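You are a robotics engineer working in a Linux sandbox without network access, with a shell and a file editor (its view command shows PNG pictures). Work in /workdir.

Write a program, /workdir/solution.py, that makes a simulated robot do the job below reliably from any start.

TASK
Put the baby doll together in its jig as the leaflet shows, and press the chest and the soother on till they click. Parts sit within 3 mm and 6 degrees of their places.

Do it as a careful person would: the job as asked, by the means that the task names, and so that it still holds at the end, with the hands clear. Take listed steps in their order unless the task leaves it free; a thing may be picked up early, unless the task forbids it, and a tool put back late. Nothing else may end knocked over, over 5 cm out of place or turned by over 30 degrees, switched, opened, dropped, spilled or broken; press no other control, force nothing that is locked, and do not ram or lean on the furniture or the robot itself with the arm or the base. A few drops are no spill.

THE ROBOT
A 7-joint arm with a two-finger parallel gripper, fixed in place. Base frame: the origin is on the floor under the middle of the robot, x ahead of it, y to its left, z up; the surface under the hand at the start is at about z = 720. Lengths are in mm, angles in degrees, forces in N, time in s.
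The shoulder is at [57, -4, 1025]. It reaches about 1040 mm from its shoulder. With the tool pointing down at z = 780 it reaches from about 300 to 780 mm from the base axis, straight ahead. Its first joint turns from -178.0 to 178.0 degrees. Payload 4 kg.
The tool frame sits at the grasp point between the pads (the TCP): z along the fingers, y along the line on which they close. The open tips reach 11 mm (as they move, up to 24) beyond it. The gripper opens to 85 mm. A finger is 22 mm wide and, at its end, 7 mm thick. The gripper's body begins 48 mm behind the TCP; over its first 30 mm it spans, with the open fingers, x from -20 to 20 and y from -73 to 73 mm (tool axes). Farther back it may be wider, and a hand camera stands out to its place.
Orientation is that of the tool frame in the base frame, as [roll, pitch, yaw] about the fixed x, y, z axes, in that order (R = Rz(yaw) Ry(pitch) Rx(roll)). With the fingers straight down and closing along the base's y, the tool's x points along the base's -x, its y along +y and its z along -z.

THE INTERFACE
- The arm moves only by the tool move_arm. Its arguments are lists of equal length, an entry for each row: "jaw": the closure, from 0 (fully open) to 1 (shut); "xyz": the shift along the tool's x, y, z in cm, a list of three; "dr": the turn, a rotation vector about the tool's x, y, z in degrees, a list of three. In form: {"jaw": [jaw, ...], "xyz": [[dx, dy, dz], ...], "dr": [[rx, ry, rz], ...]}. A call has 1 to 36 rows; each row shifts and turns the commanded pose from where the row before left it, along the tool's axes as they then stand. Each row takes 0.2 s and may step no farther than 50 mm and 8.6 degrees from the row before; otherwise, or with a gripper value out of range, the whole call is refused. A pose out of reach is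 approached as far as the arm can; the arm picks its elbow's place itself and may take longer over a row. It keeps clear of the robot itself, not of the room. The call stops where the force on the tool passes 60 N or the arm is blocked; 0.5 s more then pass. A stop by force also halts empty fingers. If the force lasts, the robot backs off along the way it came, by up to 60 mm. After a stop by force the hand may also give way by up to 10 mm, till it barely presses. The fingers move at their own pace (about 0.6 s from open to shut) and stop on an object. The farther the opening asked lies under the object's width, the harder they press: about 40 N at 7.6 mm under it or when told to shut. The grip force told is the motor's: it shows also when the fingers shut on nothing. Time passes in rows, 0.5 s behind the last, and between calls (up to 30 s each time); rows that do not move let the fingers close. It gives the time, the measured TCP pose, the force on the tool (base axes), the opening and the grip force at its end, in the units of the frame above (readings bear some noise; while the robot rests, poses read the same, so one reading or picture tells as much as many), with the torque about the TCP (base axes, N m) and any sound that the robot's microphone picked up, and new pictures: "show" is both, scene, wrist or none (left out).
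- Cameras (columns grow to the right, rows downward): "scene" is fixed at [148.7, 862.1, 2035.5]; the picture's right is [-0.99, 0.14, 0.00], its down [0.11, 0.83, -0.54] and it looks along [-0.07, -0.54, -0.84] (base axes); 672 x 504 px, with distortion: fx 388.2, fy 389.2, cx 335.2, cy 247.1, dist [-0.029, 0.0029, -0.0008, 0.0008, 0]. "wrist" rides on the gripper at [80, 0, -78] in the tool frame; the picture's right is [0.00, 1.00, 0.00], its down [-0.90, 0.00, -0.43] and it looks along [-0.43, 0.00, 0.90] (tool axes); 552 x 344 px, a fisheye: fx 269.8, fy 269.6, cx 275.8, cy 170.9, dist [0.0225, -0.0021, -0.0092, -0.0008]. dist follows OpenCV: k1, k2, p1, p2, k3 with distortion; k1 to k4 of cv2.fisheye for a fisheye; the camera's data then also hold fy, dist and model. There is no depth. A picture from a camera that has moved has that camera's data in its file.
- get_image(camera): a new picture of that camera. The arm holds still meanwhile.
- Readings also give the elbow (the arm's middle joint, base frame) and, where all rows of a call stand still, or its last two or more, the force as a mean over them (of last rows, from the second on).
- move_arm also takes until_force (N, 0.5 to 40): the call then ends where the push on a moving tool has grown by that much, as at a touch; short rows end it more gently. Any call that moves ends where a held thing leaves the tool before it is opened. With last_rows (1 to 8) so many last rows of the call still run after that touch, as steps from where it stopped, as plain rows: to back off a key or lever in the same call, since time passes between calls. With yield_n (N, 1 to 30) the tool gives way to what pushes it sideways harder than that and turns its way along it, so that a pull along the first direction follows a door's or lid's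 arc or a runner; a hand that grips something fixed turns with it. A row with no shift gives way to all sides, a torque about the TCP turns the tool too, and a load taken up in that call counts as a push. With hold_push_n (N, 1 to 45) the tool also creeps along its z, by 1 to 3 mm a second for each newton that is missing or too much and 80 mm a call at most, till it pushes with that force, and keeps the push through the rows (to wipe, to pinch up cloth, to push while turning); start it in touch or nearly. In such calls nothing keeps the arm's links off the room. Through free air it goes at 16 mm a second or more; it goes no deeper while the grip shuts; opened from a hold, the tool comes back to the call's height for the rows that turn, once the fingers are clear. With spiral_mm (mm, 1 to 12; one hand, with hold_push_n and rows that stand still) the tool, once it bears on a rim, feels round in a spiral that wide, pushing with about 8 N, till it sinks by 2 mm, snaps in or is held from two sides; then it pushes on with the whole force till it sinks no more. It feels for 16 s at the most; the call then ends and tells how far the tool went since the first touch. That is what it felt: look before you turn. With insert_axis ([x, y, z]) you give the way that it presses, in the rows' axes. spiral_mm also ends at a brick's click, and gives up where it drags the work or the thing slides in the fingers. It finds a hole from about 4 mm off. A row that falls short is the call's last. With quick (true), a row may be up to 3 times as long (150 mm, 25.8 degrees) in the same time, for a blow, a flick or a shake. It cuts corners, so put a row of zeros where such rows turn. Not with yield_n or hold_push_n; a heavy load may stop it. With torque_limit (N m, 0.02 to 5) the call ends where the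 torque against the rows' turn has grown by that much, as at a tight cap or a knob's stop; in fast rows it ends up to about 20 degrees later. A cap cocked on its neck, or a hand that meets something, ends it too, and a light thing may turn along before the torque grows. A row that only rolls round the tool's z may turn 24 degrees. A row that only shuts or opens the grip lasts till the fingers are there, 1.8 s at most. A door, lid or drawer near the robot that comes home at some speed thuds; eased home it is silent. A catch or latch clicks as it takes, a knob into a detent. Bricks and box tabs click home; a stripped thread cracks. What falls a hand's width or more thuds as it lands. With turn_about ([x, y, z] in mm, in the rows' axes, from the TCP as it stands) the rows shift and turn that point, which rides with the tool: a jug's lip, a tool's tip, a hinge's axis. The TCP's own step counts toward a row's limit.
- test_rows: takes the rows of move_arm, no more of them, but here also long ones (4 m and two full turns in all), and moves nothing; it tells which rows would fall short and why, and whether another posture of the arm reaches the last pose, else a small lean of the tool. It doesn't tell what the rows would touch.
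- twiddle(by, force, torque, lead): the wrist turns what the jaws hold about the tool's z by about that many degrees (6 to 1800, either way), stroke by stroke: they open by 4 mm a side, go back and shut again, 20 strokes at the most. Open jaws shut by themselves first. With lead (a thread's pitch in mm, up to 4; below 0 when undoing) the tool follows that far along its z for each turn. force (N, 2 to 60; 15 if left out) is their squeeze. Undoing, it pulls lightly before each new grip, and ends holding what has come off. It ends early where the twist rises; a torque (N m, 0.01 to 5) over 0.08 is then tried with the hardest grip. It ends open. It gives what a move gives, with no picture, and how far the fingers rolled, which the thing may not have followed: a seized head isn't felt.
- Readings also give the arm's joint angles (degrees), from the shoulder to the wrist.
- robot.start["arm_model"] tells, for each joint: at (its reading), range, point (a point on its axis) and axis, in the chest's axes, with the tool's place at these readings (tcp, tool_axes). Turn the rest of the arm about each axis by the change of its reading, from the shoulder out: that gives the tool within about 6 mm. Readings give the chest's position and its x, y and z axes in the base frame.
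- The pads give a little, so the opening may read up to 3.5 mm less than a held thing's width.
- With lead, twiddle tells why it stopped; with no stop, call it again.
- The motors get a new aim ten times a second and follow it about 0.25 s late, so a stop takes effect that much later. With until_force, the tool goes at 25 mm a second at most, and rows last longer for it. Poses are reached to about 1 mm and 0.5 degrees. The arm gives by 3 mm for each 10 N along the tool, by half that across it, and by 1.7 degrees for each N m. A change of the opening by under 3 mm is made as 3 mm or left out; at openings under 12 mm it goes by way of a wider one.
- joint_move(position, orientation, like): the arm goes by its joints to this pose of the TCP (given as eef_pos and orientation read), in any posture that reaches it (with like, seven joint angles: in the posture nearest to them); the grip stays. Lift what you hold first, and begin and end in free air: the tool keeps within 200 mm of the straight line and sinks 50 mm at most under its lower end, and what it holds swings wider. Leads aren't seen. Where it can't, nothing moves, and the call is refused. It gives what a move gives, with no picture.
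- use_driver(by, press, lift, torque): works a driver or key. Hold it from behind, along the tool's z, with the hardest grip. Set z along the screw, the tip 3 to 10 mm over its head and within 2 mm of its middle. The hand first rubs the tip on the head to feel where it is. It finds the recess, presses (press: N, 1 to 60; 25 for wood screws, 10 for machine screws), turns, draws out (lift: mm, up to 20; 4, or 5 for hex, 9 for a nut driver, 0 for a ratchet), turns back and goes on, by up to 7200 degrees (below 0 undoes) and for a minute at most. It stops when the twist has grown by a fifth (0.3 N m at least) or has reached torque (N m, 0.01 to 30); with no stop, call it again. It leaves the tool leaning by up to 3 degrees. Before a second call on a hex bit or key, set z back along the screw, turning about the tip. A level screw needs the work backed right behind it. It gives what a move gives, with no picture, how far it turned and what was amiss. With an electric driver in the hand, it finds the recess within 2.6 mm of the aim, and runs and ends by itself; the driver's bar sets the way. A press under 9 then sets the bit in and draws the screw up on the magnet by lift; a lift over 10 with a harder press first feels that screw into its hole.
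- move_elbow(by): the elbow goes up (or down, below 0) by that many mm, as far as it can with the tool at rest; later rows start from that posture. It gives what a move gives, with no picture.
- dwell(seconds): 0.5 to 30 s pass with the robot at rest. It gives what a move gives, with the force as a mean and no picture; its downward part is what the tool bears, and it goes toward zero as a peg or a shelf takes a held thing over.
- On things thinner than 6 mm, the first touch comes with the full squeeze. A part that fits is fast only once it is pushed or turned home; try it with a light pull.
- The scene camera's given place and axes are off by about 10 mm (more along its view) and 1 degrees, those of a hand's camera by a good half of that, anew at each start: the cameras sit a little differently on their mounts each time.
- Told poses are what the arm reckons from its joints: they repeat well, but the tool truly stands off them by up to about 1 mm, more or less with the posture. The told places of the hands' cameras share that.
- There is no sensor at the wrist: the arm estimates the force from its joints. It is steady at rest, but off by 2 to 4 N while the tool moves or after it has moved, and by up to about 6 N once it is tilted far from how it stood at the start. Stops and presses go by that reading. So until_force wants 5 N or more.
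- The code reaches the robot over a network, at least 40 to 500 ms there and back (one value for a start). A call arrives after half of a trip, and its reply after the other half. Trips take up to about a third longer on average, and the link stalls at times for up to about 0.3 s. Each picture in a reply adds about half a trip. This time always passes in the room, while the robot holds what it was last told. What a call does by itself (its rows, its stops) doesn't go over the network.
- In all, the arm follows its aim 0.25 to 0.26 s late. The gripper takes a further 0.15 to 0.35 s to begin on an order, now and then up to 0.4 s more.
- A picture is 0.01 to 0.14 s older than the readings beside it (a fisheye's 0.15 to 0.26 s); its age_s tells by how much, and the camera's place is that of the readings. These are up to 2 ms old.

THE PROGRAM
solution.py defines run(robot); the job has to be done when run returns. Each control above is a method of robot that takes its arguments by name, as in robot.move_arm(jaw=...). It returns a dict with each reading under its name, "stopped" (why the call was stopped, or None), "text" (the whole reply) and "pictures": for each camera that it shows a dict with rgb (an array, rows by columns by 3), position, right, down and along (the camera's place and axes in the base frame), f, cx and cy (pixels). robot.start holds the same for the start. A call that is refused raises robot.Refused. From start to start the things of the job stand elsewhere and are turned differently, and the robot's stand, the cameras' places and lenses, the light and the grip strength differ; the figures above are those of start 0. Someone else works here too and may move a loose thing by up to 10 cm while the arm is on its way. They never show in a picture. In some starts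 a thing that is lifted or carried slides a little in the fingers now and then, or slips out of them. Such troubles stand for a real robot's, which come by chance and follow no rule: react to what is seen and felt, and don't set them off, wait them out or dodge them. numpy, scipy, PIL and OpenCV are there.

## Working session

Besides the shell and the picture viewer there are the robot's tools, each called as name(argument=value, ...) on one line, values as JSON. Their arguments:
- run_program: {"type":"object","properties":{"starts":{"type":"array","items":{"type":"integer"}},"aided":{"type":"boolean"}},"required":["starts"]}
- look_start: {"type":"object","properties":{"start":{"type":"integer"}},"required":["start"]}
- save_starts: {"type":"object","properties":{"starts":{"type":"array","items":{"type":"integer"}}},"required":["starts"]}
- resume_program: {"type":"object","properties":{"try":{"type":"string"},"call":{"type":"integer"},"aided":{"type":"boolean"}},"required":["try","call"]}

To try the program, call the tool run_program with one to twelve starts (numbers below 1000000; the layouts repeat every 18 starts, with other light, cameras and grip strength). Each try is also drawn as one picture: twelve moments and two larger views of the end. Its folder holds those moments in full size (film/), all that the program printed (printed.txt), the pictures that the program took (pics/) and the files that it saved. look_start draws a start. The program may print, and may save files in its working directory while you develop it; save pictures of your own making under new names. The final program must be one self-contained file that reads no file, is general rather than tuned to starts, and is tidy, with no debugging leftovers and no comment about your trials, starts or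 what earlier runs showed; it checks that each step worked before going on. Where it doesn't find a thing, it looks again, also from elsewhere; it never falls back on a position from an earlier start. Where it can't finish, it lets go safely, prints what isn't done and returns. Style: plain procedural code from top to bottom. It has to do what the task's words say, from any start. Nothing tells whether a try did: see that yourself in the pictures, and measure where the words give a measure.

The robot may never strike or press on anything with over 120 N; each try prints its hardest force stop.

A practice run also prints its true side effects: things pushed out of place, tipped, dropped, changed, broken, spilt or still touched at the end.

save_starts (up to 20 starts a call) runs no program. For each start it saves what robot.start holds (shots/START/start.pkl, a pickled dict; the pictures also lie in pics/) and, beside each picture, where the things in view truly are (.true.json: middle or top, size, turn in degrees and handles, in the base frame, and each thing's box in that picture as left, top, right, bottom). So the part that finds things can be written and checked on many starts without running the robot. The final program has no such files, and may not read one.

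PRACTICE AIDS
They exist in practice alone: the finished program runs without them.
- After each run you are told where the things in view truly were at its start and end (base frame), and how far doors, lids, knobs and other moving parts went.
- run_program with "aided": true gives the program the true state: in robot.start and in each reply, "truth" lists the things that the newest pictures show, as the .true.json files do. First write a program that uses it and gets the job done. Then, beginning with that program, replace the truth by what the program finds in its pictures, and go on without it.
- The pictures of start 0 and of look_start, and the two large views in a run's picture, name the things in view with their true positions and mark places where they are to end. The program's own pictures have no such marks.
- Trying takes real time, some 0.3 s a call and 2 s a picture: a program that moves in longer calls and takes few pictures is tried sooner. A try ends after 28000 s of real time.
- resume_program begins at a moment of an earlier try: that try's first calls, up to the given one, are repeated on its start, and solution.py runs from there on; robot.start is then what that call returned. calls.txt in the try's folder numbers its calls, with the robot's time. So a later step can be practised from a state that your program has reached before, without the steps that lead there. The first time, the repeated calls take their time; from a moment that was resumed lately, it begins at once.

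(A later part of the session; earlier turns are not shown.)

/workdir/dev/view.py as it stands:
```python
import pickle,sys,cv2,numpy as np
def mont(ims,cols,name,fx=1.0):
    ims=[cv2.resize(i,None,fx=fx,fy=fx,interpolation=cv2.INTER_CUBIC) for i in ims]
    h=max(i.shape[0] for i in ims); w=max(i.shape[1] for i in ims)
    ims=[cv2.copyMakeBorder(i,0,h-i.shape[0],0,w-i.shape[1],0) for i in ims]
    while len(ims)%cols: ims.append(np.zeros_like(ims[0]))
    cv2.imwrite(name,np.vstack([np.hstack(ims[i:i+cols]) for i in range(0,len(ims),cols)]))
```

View /workdir/v1.png

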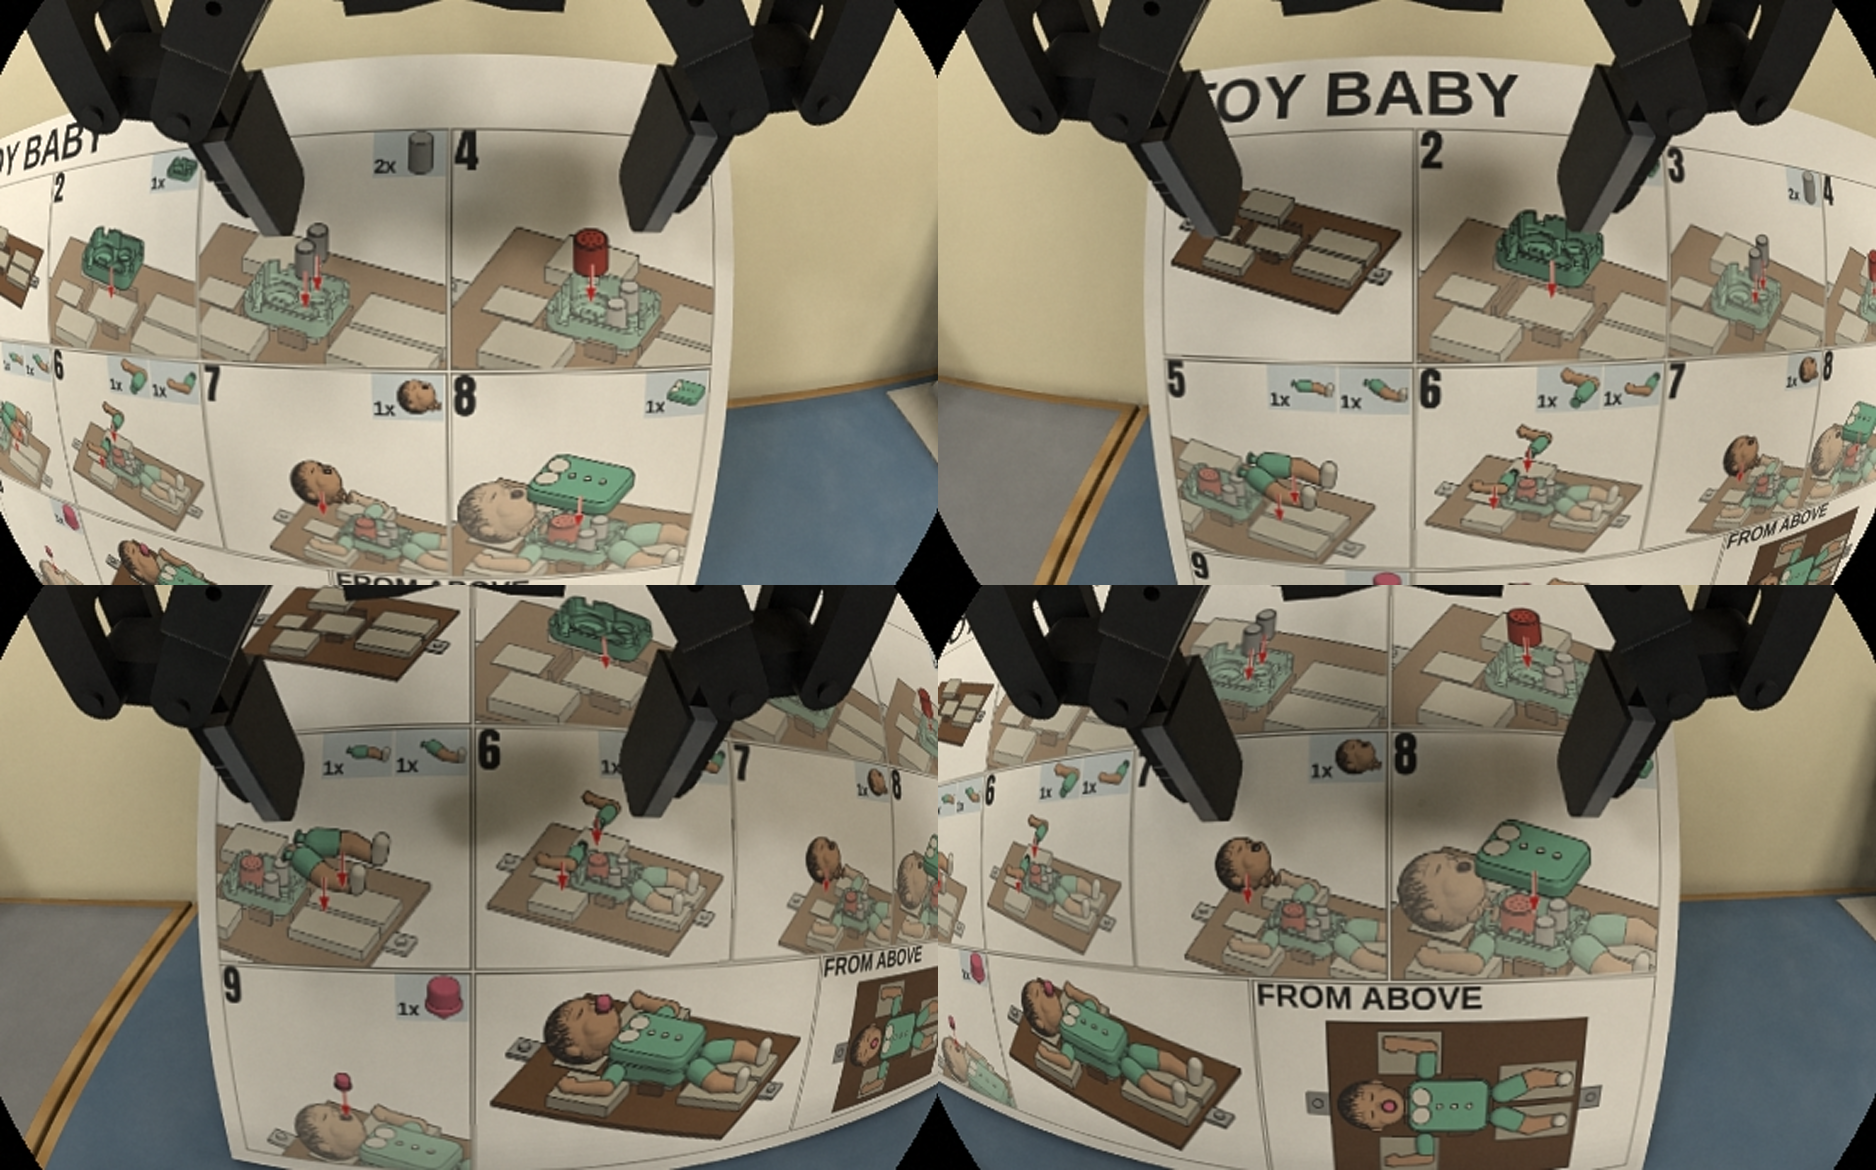

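View /workdir/v2.png

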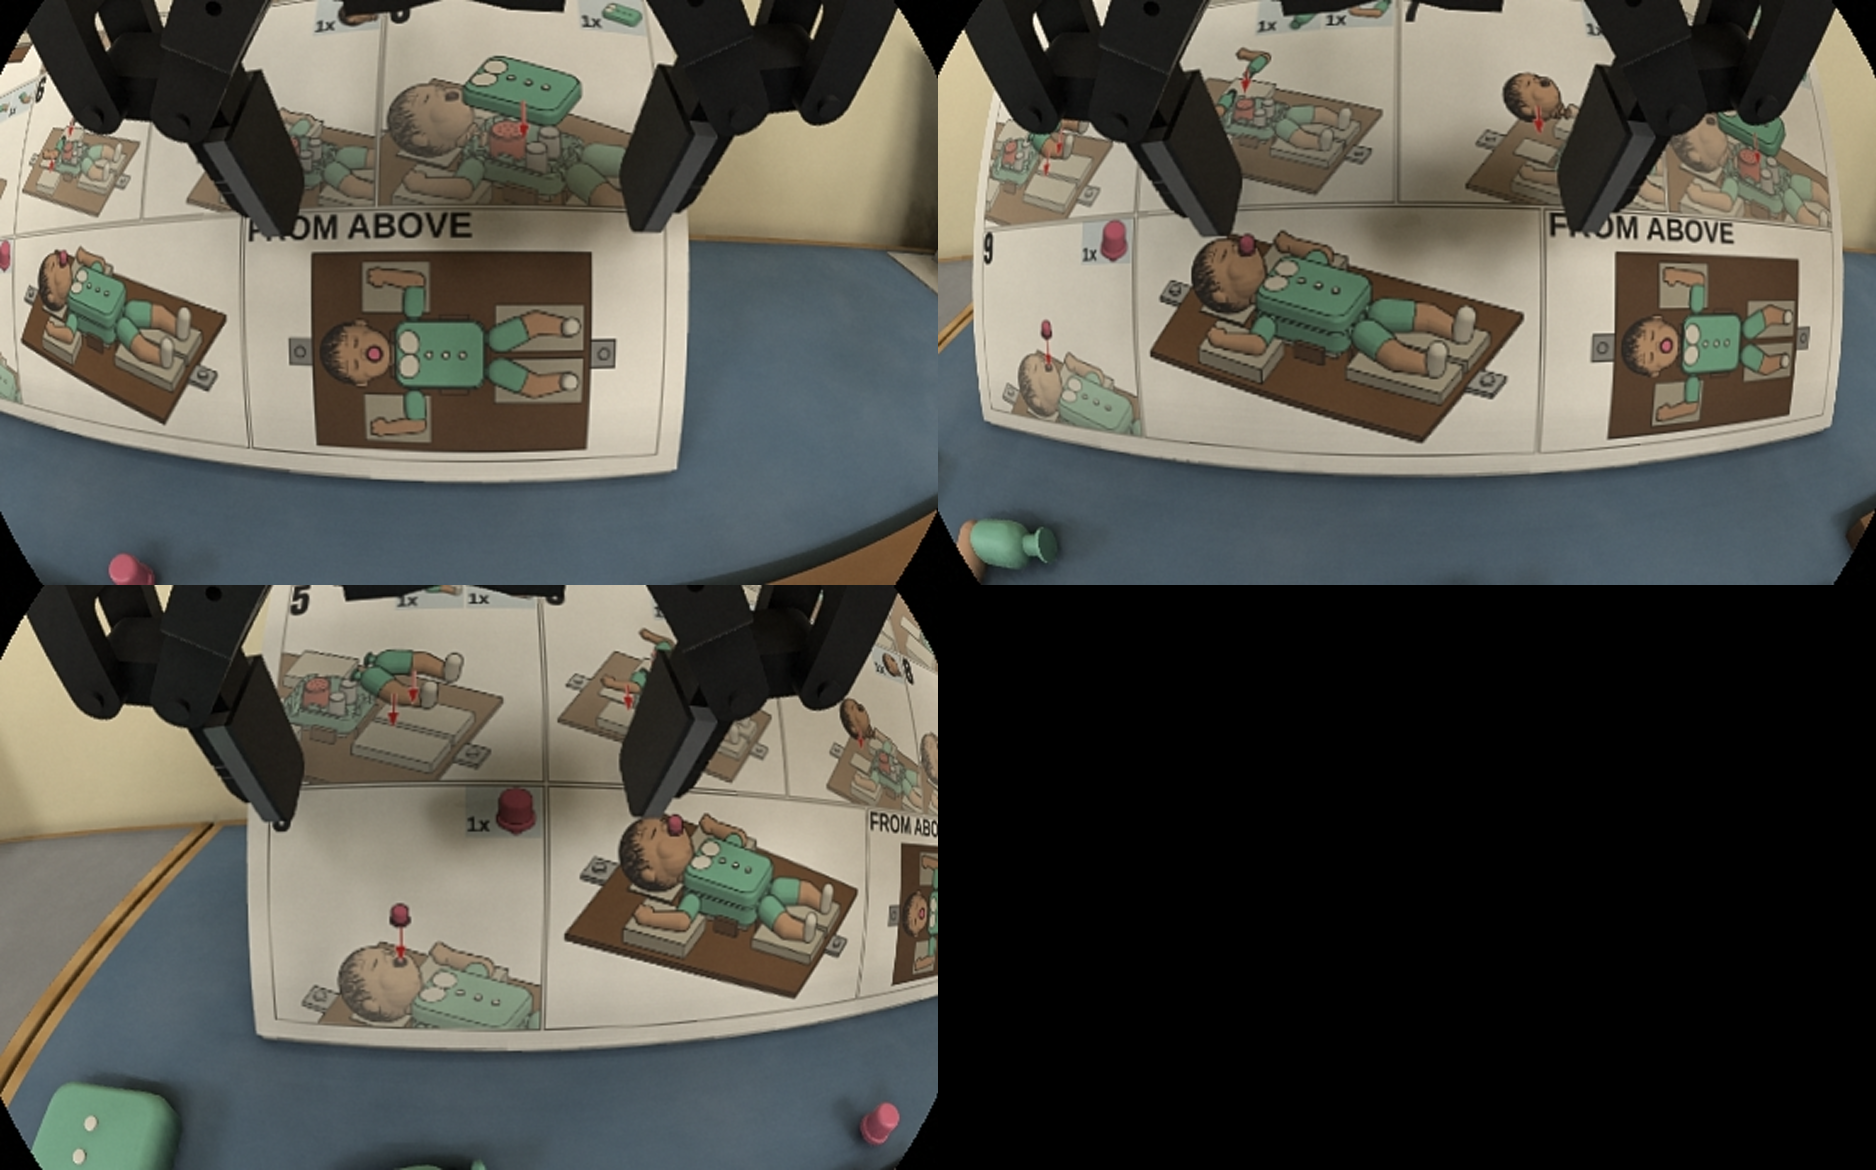

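View /workdir/v3.png

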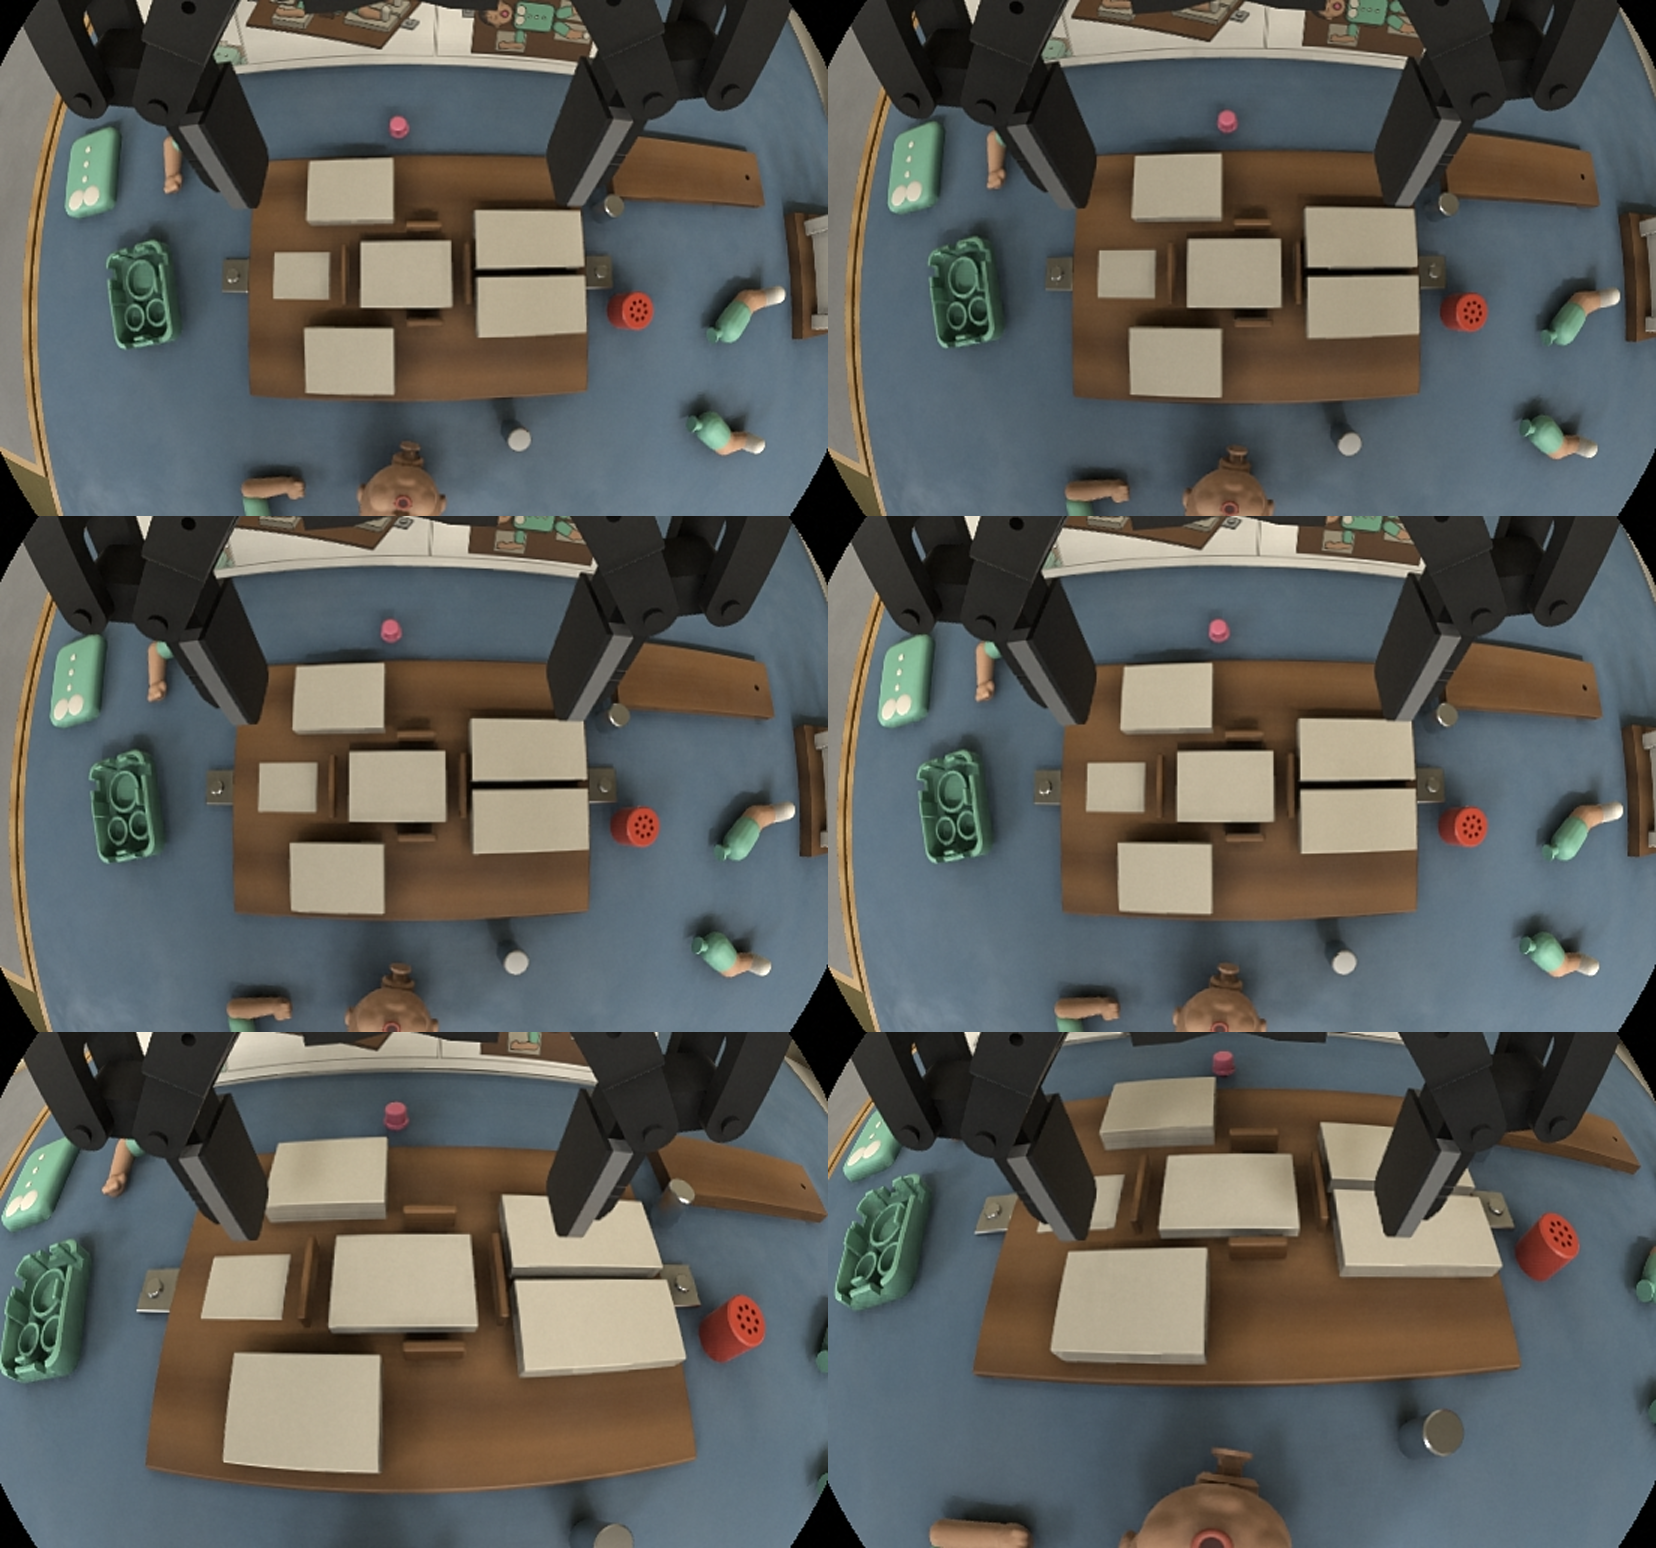

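```bash
cd /workdir; python3 -c "
import sys; sys.path.insert(0,'dev')
from view import *
L=pickle.load(open('runs/004_start0/log.pkl','rb'))
I=[d['rgb'][::-1,::-1,::-1].copy() for d in L]
J=[I[13+k][72:272,156:396] for k in (0,1,2,5,7,8)]
mont(J,3,'v4.png',2.5)
for s in (0,1,7,17):
    d=pickle.load(open(f'shots/{s}/start.pkl','rb')); print(d['arm_model'], d['chest position'], d['chest axes'], d['eef_pos'], d['orientation'])
"
```

```text
{'at': [-38.66, 23.81, -63.05, 89.29, 21.39, 80.1, 153.85], 'range': [[-175.0, 175.0], [-126.0, 126.0], [-175.0, 175.0], [2.0, 145.0], [-175.0, 175.0], [-117.0, 117.0], [-175.0, 175.0]], 'point': [[60.0, 0.0, -128.4], [56.6, -4.2, 0.0], [119.0, -62.2, 192.5], [183.0, -109.8, 387.3], [365.1, -13.8, 353.8], [458.7, 32.3, 335.6], [458.7, 32.6, 168.2]], 'axis': [[0.0, 0.0, 1.0], [0.6247, 0.7809, 0.0], [-0.3152, 0.2522, -0.9149], [-0.3538, 0.8633, 0.3598], [-0.8844, -0.434, 0.1716], [-0.4404, 0.8978, 0.0005], [-0.0001, -0.0006, 1.0]], 'slides': [False, False, False, False, False, False, False], 'tcp': [458.7, 32.7, 26.1], 'tool_axes': [[-1.0, 0.0003, -0.0001], [0.0003, 1.0, 0.0006], [0.0001, 0.0006, -1.0]]} [0.1, -0.1, 1024.8] [[1.0, -0.0004, 0.0], [0.0004, 1.0, 0.0], [0.0, 0.0, 1.0]] [458.7, 32.4, 1050.8] [-180.0, 0.0, 180.0]
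{'at': [39.55, 26.01, -0.69, 72.02, 0.34, 81.96, 139.76], 'range': [[-175.0, 175.0], [-126.0, 126.0], [-175.0, 175.0], [2.0, 145.0], [-175.0, 175.0], [-117.0, 117.0], [-175.0, 175.0]], 'point': [[60.0, 0.0, -128.4], [63.4, -4.1, 0.0], [138.6, 49.7, 189.1], [205.6, 113.3, 378.2], [359.1, 251.4, 349.1], [439.1, 319.3, 334.3], [439.1, 319.4, 166.9]], 'axis': [[0.0, 0.0, 1.0], [-0.6368, 0.7711, 0.0], [-0.3381, -0.2792, -0.8987], [-0.6451, 0.7641, 0.0053], [-0.7562, -0.6393, 0.1396], [-0.6457, 0.7636, -0.0006], [-0.0006, 0.0003, 1.0]], 'slides': [False, False, False, False, False, False, False], 'tcp': [439.2, 319.3, 24.8], 'tool_axes': [[-1.0, 0.0004, -0.0006], [0.0004, 1.0, -0.0003], [0.0006, -0.0003, -1.0]]} [0.0, 0.1, 1024.8] [[1.0, -0.0004, 0.0], [0.0004, 1.0, 0.0], [0.0, 0.0, 1.0]] [439.4, 319.1, 1049.6] [-180.0, 0.0, 180.0]
{'at': [119.08, -43.35, 80.07, 89.59, 42.99, 96.99, 143.84], 'range': [[-175.0, 175.0], [-126.0, 126.0], [-175.0, 175.0], [2.0, 145.0], [-175.0, 175.0], [-117.0, 117.0], [-175.0, 175.0]], 'point': [[60.0, 0.0, -128.4], [64.7, 2.6, 0.0], [140.4, -120.5, 153.0], [207.4, -243.3, 310.3], [371.5, -118.1, 340.3], [456.4, -56.1, 353.4], [456.6, -55.9, 186.0]], 'axis': [[0.0, 0.0, 1.0], [-0.874, -0.486, 0.0], [-0.3336, 0.5999, -0.7272], [-0.4988, 0.5423, 0.6762], [-0.8023, -0.584, -0.1235], [-0.5884, 0.8086, -0.0007], [-0.0019, -0.0005, 1.0]], 'slides': [False, False, False, False, False, False, False], 'tcp': [456.9, -55.8, 43.9], 'tool_axes': [[-1.0, 0.002, -0.0019], [0.002, 1.0, 0.0005], [0.0019, 0.0005, -1.0]]} [0.2, -0.0, 1024.7] [[1.0, -0.0004, 0.0], [0.0004, 1.0, 0.0], [0.0, 0.0, 1.0]] [456.8, -56.0, 1068.7] [180.0, 0.1, 179.9]
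{'at': [-31.15, 36.67, -54.02, 82.29, 29.88, 76.07, 155.44], 'range': [[-175.0, 175.0], [-126.0, 126.0], [-175.0, 175.0], [2.0, 145.0], [-175.0, 175.0], [-117.0, 117.0], [-175.0, 175.0]], 'point': [[60.0, 0.0, -128.4], [57.2, -4.6, 0.0], [161.4, -75.0, 168.7], [267.4, -134.7, 340.6], [449.8, -45.3, 293.6], [543.3, -2.4, 268.2], [543.4, -2.2, 100.8]], 'axis': [[0.0, 0.0, 1.0], [0.5172, 0.8559, 0.0], [-0.5111, 0.3089, -0.8021], [-0.2517, 0.8385, 0.4833], [-0.883, -0.4033, 0.24], [-0.4155, 0.9096, -0.0004], [-0.0009, 0.0, 1.0]], 'slides': [False, False, False, False, False, False, False], 'tcp': [543.5, -2.2, -41.3], 'tool_axes': [[-1.0, 0.0001, -0.0009], [0.0001, 1.0, 0.0], [0.0009, 0.0, -1.0]]} [0.2, 0.1, 1025.0] [[1.0, 0.0, 0.0], [0.0, 1.0, 0.0], [0.0, 0.0, 1.0]] [543.6, -2.2, 983.5] [180.0, 0.1, -180.0]
```

View /workdir/v4.png

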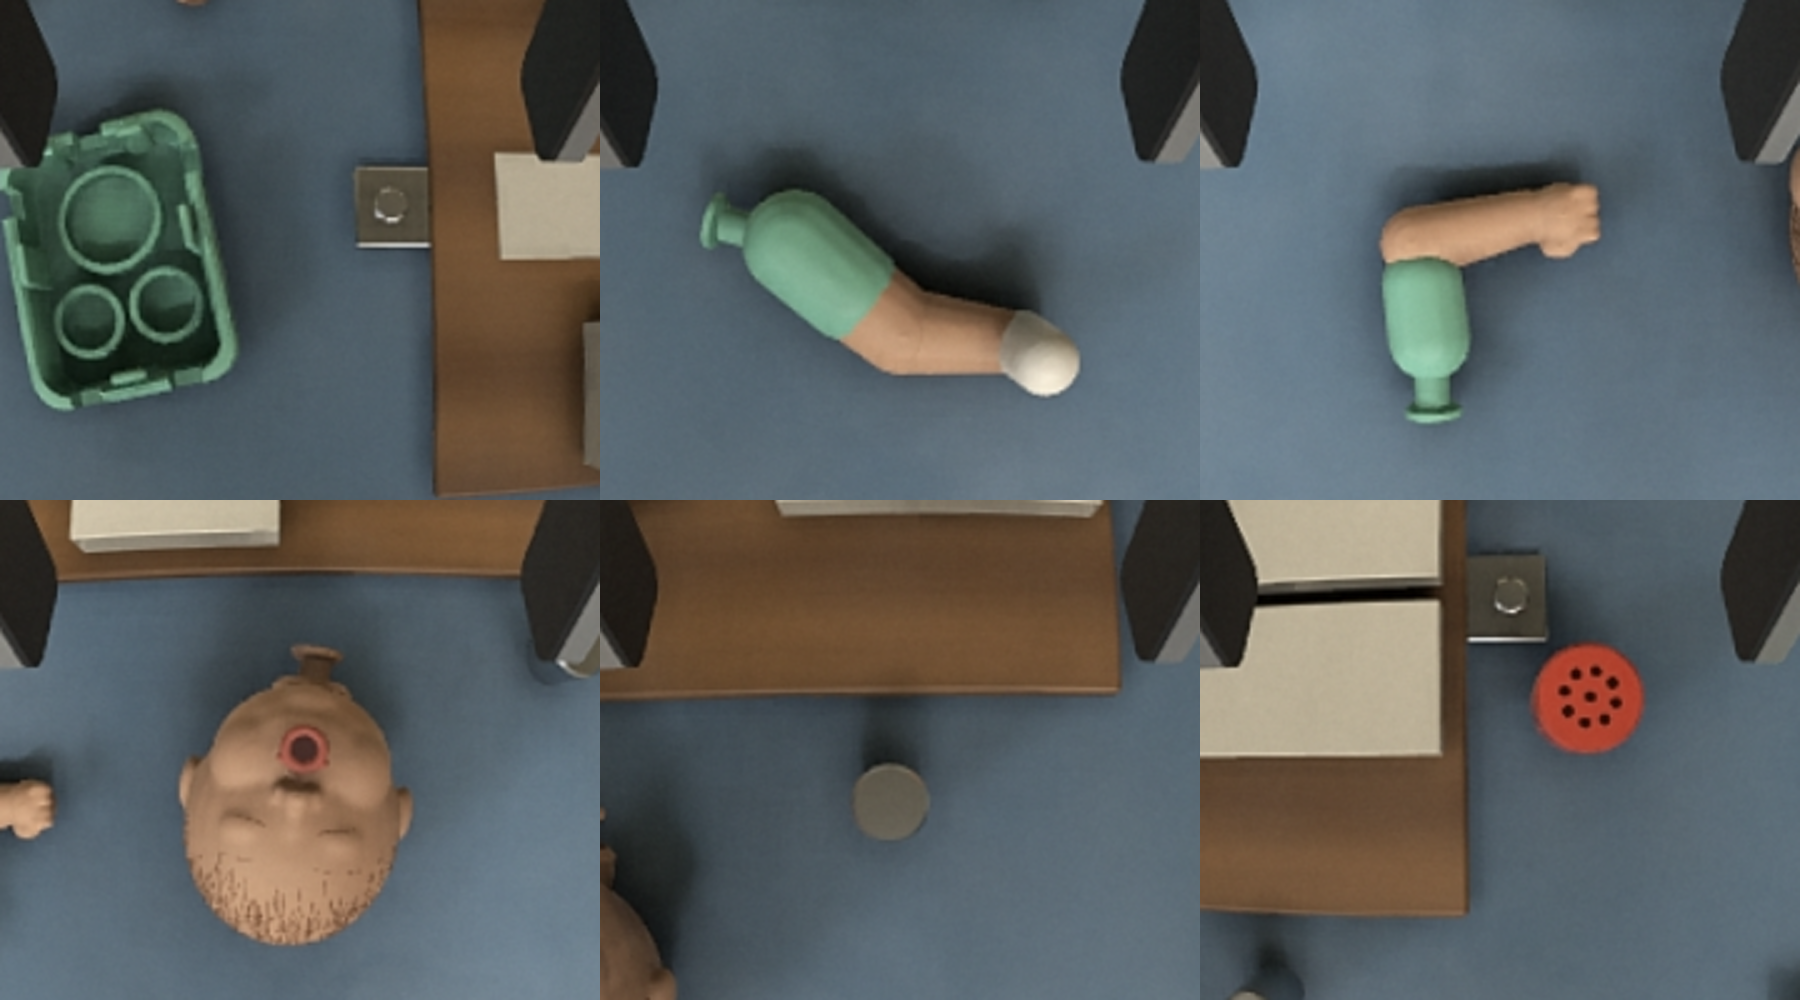

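```bash
cd /workdir; cat > dev/base.py <<'E'
import numpy as np, cv2, pickle, time
from scipy.spatial.transform import Rotation as Rot

CAM_P = np.array([80.0, 0.0, -78.0])
CAM_R = np.array([[0, 1, 0], [-0.902, 0, -0.4317], [-0.4317, 0, 0.902]]).T
DOWN = np.array([[-1.0, 0, 0], [0, 1, 0], [0, 0, -1]])

def rz(a):
    return Rot.from_euler('z', a, degrees=True).as_matrix()
def ry(a):
    return Rot.from_euler('y', a, degrees=True).as_matrix()
def rot(axis, a):
    axis = np.array(axis, float)
    return Rot.from_rotvec(axis / np.linalg.norm(axis) * a, degrees=True).as_matrix()
def pose(r):
    return np.array(r['eef_pos'], float), Rot.from_euler('xyz', r['orientation'], degrees=True).as_matrix()
def wrap(a): return (a + 180) % 360 - 180
S = {}
def init(robot):
    S['robot'] = robot; S['r'] = robot.start; S['jaw'] = 0.0; S['log'] = []
def yaw_of(R):
    """heading of camera side (tool x) after taking the tilt out"""
    z = R[:, 2]; ax = np.cross(z, [0, 0, -1.0]); s = np.linalg.norm(ax)
    T = np.eye(3) if s < 1e-9 else Rot.from_rotvec(ax / s * np.arctan2(s, -z[2])).as_matrix()
    x = T @ R[:, 0]
    return np.degrees(np.arctan2(x[1], x[0])), Rot.from_matrix(T.T).as_rotvec()
def toolR(yaw, tilt=(0, 0, 0)):
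    return Rot.from_rotvec(tilt).as_matrix() @ rz(yaw - 180) @ DOWN
def az(p): return np.degrees(np.arctan2(p[1], p[0] - 60))
def reach(p, R): return np.linalg.norm(p - 309.6 * R[:, 2] - [60, 0, 1025])
def go(p, R, jaw=None, show=None, step=40.0, rest=0, quiet=False, **kw):
    if jaw is not None: S['jaw'] = jaw
    p = np.array(p, float)
    p0, R0 = pose(S['r'])
    y0, t0 = yaw_of(R0); y1, t1 = yaw_of(R)
    j7 = S['r']['joint angles'][6]
    f0 = wrap(y0 - az(p0)); f0 = j7 + wrap(f0 - j7)
    f1 = wrap(y1 - az(p))
    dy = f1 - f0 + az(p) - az(p0)
    if abs(dy) > 330 and abs(f1) > 165: dy = wrap(dy)
    n = max(1, int(np.ceil(max(np.linalg.norm(p - p0) / step, (abs(dy) + np.degrees(np.linalg.norm(t1 - t0))) / 8.0))))
    rs = []; Ra = R0
    for i in range(1, n + 1):
        Rb = toolR(y0 + dy * i / n, t0 + (t1 - t0) * i / n)
        rs.append(((Ra.T @ (p - p0) / n / 10).tolist(), Rot.from_matrix(Ra.T @ Rb).as_rotvec(degrees=True).tolist())); Ra = Rb
    rs += [([0,0,0],[0,0,0])]*rest
    while rs:
        c, rs = rs[:36], rs[36:]
        a = dict(jaw=[S['jaw']] * len(c), xyz=[x[0] for x in c], dr=[x[1] for x in c], **kw)
        if show and not rs: a['show'] = show
        S['r'] = S['robot'].move_arm(**a)
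        if S['r']['stopped']: print('STOP', S['r']['stopped']); break
    p1, R1 = pose(S['r'])
    if not quiet: print('go', np.round(p), 'yaw', round(y1), 'rch', round(reach(p,R)), 'err', np.round(p1 - p, 1), np.round(np.degrees(Rot.from_matrix(R1.T @ R).magnitude()), 2), 'F', S['r']['wrist_force'], 'j', np.round(S['r']['joint angles']).astype(int), 't', S['r']['time_s'])
    return S['r']
def snap(tag, cam='wrist'):
    r = S['robot'].get_image(camera=cam)
    d = dict(r['pictures'][cam]); d['tag'] = tag; d['pose'] = pose(S['r']); d['truth'] = r.get('truth'); d['width'] = S['r']['width']; d['q'] = S['r']['joint angles']
    S['log'].append(d)
    return d
def dump(name='log.pkl'):
    pickle.dump(S['log'], open(name, 'wb'))
def view(target, yaw, ang, dist, lean=0.0):
    """tool pose with the camera on the side 'yaw' of the target, seeing it 'ang' from the vertical; lean>0 lifts the camera side"""
    R = toolR(yaw) @ ry(lean)
    c = np.array(target, float) + dist * (rz(yaw) @ [np.sin(np.radians(ang)), 0, np.cos(np.radians(ang))])
    return c - R @ CAM_P, R
E
python3 -c "
import sys; sys.path.insert(0,'dev')
from base import *
p,R=view([600,0,720],0,0,200,25); print(p,R, R@CAM_R[:,2])
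for s in range(18):
    d=pickle.load(open(f'shots/{s}/start.pkl','rb')); w=d['pictures']['wrist']; g=cv2.cvtColor(w['rgb'],cv2.COLOR_RGB2GRAY).astype(np.float32)
    a=np.hypot(cv2.Sobel(g,5,1,0,ksize=1),cv2.Sobel(g,5,0,1,ksize=1)); gb=cv2.GaussianBlur(g,(0,0),2); b=np.hypot(cv2.Sobel(gb,5,1,0,ksize=1),cv2.Sobel(gb,5,0,1,ksize=1))
    p,R=pose(d); 
    print(s,'sharp',round(np.percentile(a[20:,100:450],99)/np.percentile(b[20:,100:450],99),2),'noise',round(np.median(abs(g-gb)[:120,150:400]),2),w['f'],w['fy'],w['cx'],w['cy'],w['dist'],np.round(R.T@(w['position']-p),1),np.round(R.T@w['along'],4),np.round(R.T@w['right'],4))
"
```

```text
[ 5.60459601e+02 -4.84230225e-15  8.15498532e+02] [[ 9.06307787e-01  1.22464680e-16  4.22618262e-01]
 [ 1.10990693e-16 -1.00000000e+00  5.17558102e-17]
 [ 4.22618262e-01  0.00000000e+00 -9.06307787e-01]] [-1.00513996e-02 -1.23094143e-18 -9.99933928e-01]
0 sharp 2.66 noise 0.63 269.8 269.6 275.8 170.9 [ 0.0225 -0.0021 -0.0092 -0.0008] [ 79.4   1.  -77.6] [-4.317e-01  6.000e-04  9.021e-01] [-0.0012  1.     -0.0013]
1 sharp 1.88 noise 0.86 269.8 269.6 275.8 170.9 [ 0.0225 -0.0021 -0.0092 -0.0008] [ 77.5   1.1 -79. ] [-4.317e-01  5.000e-04  9.020e-01] [ 5.e-04  1.e+00 -3.e-04]
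2 sharp 2.34 noise 0.8 269.8 269.6 275.8 170.9 [ 0.0225 -0.0021 -0.0092 -0.0008] [ 76.9  -1.2 -78.9] [-4.318e-01 -3.000e-04  9.020e-01] [-1.1e-03  1.0e+00 -2.0e-04]
3 sharp 2.71 noise 0.85 269.8 269.6 275.8 170.9 [ 0.0225 -0.0021 -0.0092 -0.0008] [ 78.   -0.3 -79.5] [-4.297e-01  9.000e-04  9.031e-01] [ 1.9e-03  1.0e+00 -2.0e-04]
4 sharp 2.05 noise 0.65 269.8 269.6 275.8 170.9 [ 0.0225 -0.0021 -0.0092 -0.0008] [ 77.8   0.8 -78.9] [-4.298e-01 -2.000e-04  9.029e-01] [5.e-04 1.e+00 5.e-04]
5 sharp 2.19 noise 1.31 269.8 269.6 275.8 170.9 [ 0.0225 -0.0021 -0.0092 -0.0008] [ 77.8  -0.4 -79.1] [-0.431  -0.0012  0.9023] [0.0016 1.     0.0021]
6 sharp 2.18 noise 0.47 269.8 269.6 275.8 170.9 [ 0.0225 -0.0021 -0.0092 -0.0008] [ 76.2   1.  -79.2] [-4.295e-01 -2.000e-04  9.031e-01] [-1.2e-03  1.0e+00 -3.0e-04]
7 sharp 2.15 noise 0.59 269.8 269.6 275.8 170.9 [ 0.0225 -0.0021 -0.0092 -0.0008] [ 76.8  -1.  -79.2] [-4.308e-01 -6.000e-04  9.025e-01] [-2.1e-03  1.0e+00 -3.0e-04]
8 sharp 2.36 noise 1.55 269.8 269.6 275.8 170.9 [ 0.0225 -0.0021 -0.0092 -0.0008] [ 77.4   0.7 -79.1] [-0.4311 -0.      0.9023] [-1.6e-03  1.0e+00 -9.0e-04]
9 sharp 2.77 noise 1.36 269.8 269.6 275.8 170.9 [ 0.0225 -0.0021 -0.0092 -0.0008] [ 76.9   1.2 -79.3] [-0.4298 -0.0012  0.9029] [-1.3e-03  1.0e+00  8.0e-04]
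10 sharp 2.38 noise 1.86 269.8 269.6 275.8 170.9 [ 0.0225 -0.0021 -0.0092 -0.0008] [ 78.1   0.6 -79.1] [-4.317e-01  4.000e-04  9.020e-01] [-6.e-04  1.e+00 -8.e-04]
11 sharp 2.29 noise 1.23 269.8 269.6 275.8 170.9 [ 0.0225 -0.0021 -0.0092 -0.0008] [ 77.5   0.5 -79.5] [-4.306e-01 -1.000e-04  9.026e-01] [4.e-04 1.e+00 4.e-04]
12 sharp 2.28 noise 1.22 269.8 269.6 275.8 170.9 [ 0.0225 -0.0021 -0.0092 -0.0008] [ 77.1  -1.  -79.3] [-0.4295  0.001   0.9031] [-0.0014  1.     -0.0018]
13 sharp 2.28 noise 0.82 269.8 269.6 275.8 170.9 [ 0.0225 -0.0021 -0.0092 -0.0008] [ 76.9  -1.2 -79.4] [-4.300e-01  9.000e-04  9.028e-01] [-0.e+00  1.e+00 -9.e-04]
14 sharp 2.5 noise 1.55 269.8 269.6 275.8 170.9 [ 0.0225 -0.0021 -0.0092 -0.0008] [ 78.5   0.2 -78.8] [-4.324e-01  6.000e-04  9.017e-01] [-8.0e-04  1.0e+00 -1.1e-03]
15 sharp 2.75 noise 0.98 269.8 269.6 275.8 170.9 [ 0.0225 -0.0021 -0.0092 -0.0008] [ 77.4  -1.  -78.8] [-4.301e-01  1.000e-04  9.028e-01] [-6.e-04  1.e+00 -4.e-04]
16 sharp 2.14 noise 0.9 269.8 269.6 275.8 170.9 [ 0.0225 -0.0021 -0.0092 -0.0008] [ 78.1  -0.5 -78.9] [-4.319e-01  6.000e-04  9.020e-01] [ 4.e-04  1.e+00 -5.e-04]
17 sharp 2.12 noise 1.58 269.8 269.6 275.8 170.9 [ 0.0225 -0.0021 -0.0092 -0.0008] [ 77.8   1.1 -79.1] [-4.298e-01  8.000e-04  9.030e-01] [ 2.e-04  1.e+00 -7.e-04]
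```

```bash
cd /workdir; cat > dev/e3.py <<'E'
def visit(tag, c, views, T, zmin):
    for yaw, ang, lean in views:
        yaw = yaw + az(c)
        for dist in range(120, 400, 3):
            p, R = view(c, yaw, ang, dist, lean)
            head = [t['centre'] for t in T if t['name'] == 'doll head'][0]
            cam = p + R @ CAM_P
            nearhead = min(np.hypot(*(p - head)[:2]), np.hypot(*(cam - head)[:2])) < 120
            if p[2] >= (797 if nearhead else zmin) and cam[2] > (835 if nearhead else 810): break
        if reach(p, R) > 725 or max(p[0], cam[0]) > 800: print('skip', tag, yaw, ang); continue
        p0, R0 = pose(S['r'])
        go([p0[0], p0[1], max(p0[2], 815)], R0, quiet=True)
        go([p[0], p[1], max(p[2], 815)], R, quiet=True)
        go(p, R, rest=1); snap(tag)
def run(robot):
    init(robot)
    go([540, 40, 980], toolR(100)); snap('over')
    T = {}
    for t in list(robot.start['truth']) + S['log'][-1]['truth']: T[tuple(t['centre'])] = t
    T = list(T.values())
    s0 = abs(robot.start['eef_pos'][0] - 458.7) < 1
    jig = np.array([650, 40, 730.0]) if s0 else np.array([650, 45, 730.0])
    for yaw, ang, lean, dist in ((165, 20, 0, 260), (165, 30, 0, 190), (110, 25, 0, 230), (70, 15, 10, 220), (0, 0, 25, 260), (0, 0, 25, 180), (-70, 15, 10, 220), (-110, 25, 0, 230), (-160, 50, -18, 220), (-100, 55, -18, 220)):
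        p, R = view(jig, yaw + az(jig), ang, dist, lean)
        go(p, R, rest=1); snap('jig')
    want = ('doll back', 'right doll leg', 'right doll arm', 'doll head', 'voice drum', 'steel weight') if s0 else ('doll chest', 'left doll arm', 'soother', 'left doll leg', 'voice drum', 'doll head')
    for t in T:
        if t['name'] not in want or t['centre'][0] > 660 or t['foot_top_z'][0] > 721: continue
        v = [(0, 0, 20)] + [(y, 33, 0) for y in (-150, -90, -30, 30, 90, 150)] + [(y, 63, -20) for y in (160, 100, 45, -45, -100, -160)]
        if t['size'][0] < 30: v = v[:1] + v[1::2]
        visit(t['name'], np.array(t['centre']), v, T, 768)
    for j in (0.2, 0.4, 0.6, 0.8, 1.0):
        go([500, 0, 830], toolR(90), jaw=j, rest=4); snap('jaw'); print(j, S['r']['width'])
    dump()
E
cat dev/base.py dev/e3.py > solution.py
```

```text
(no output)
```

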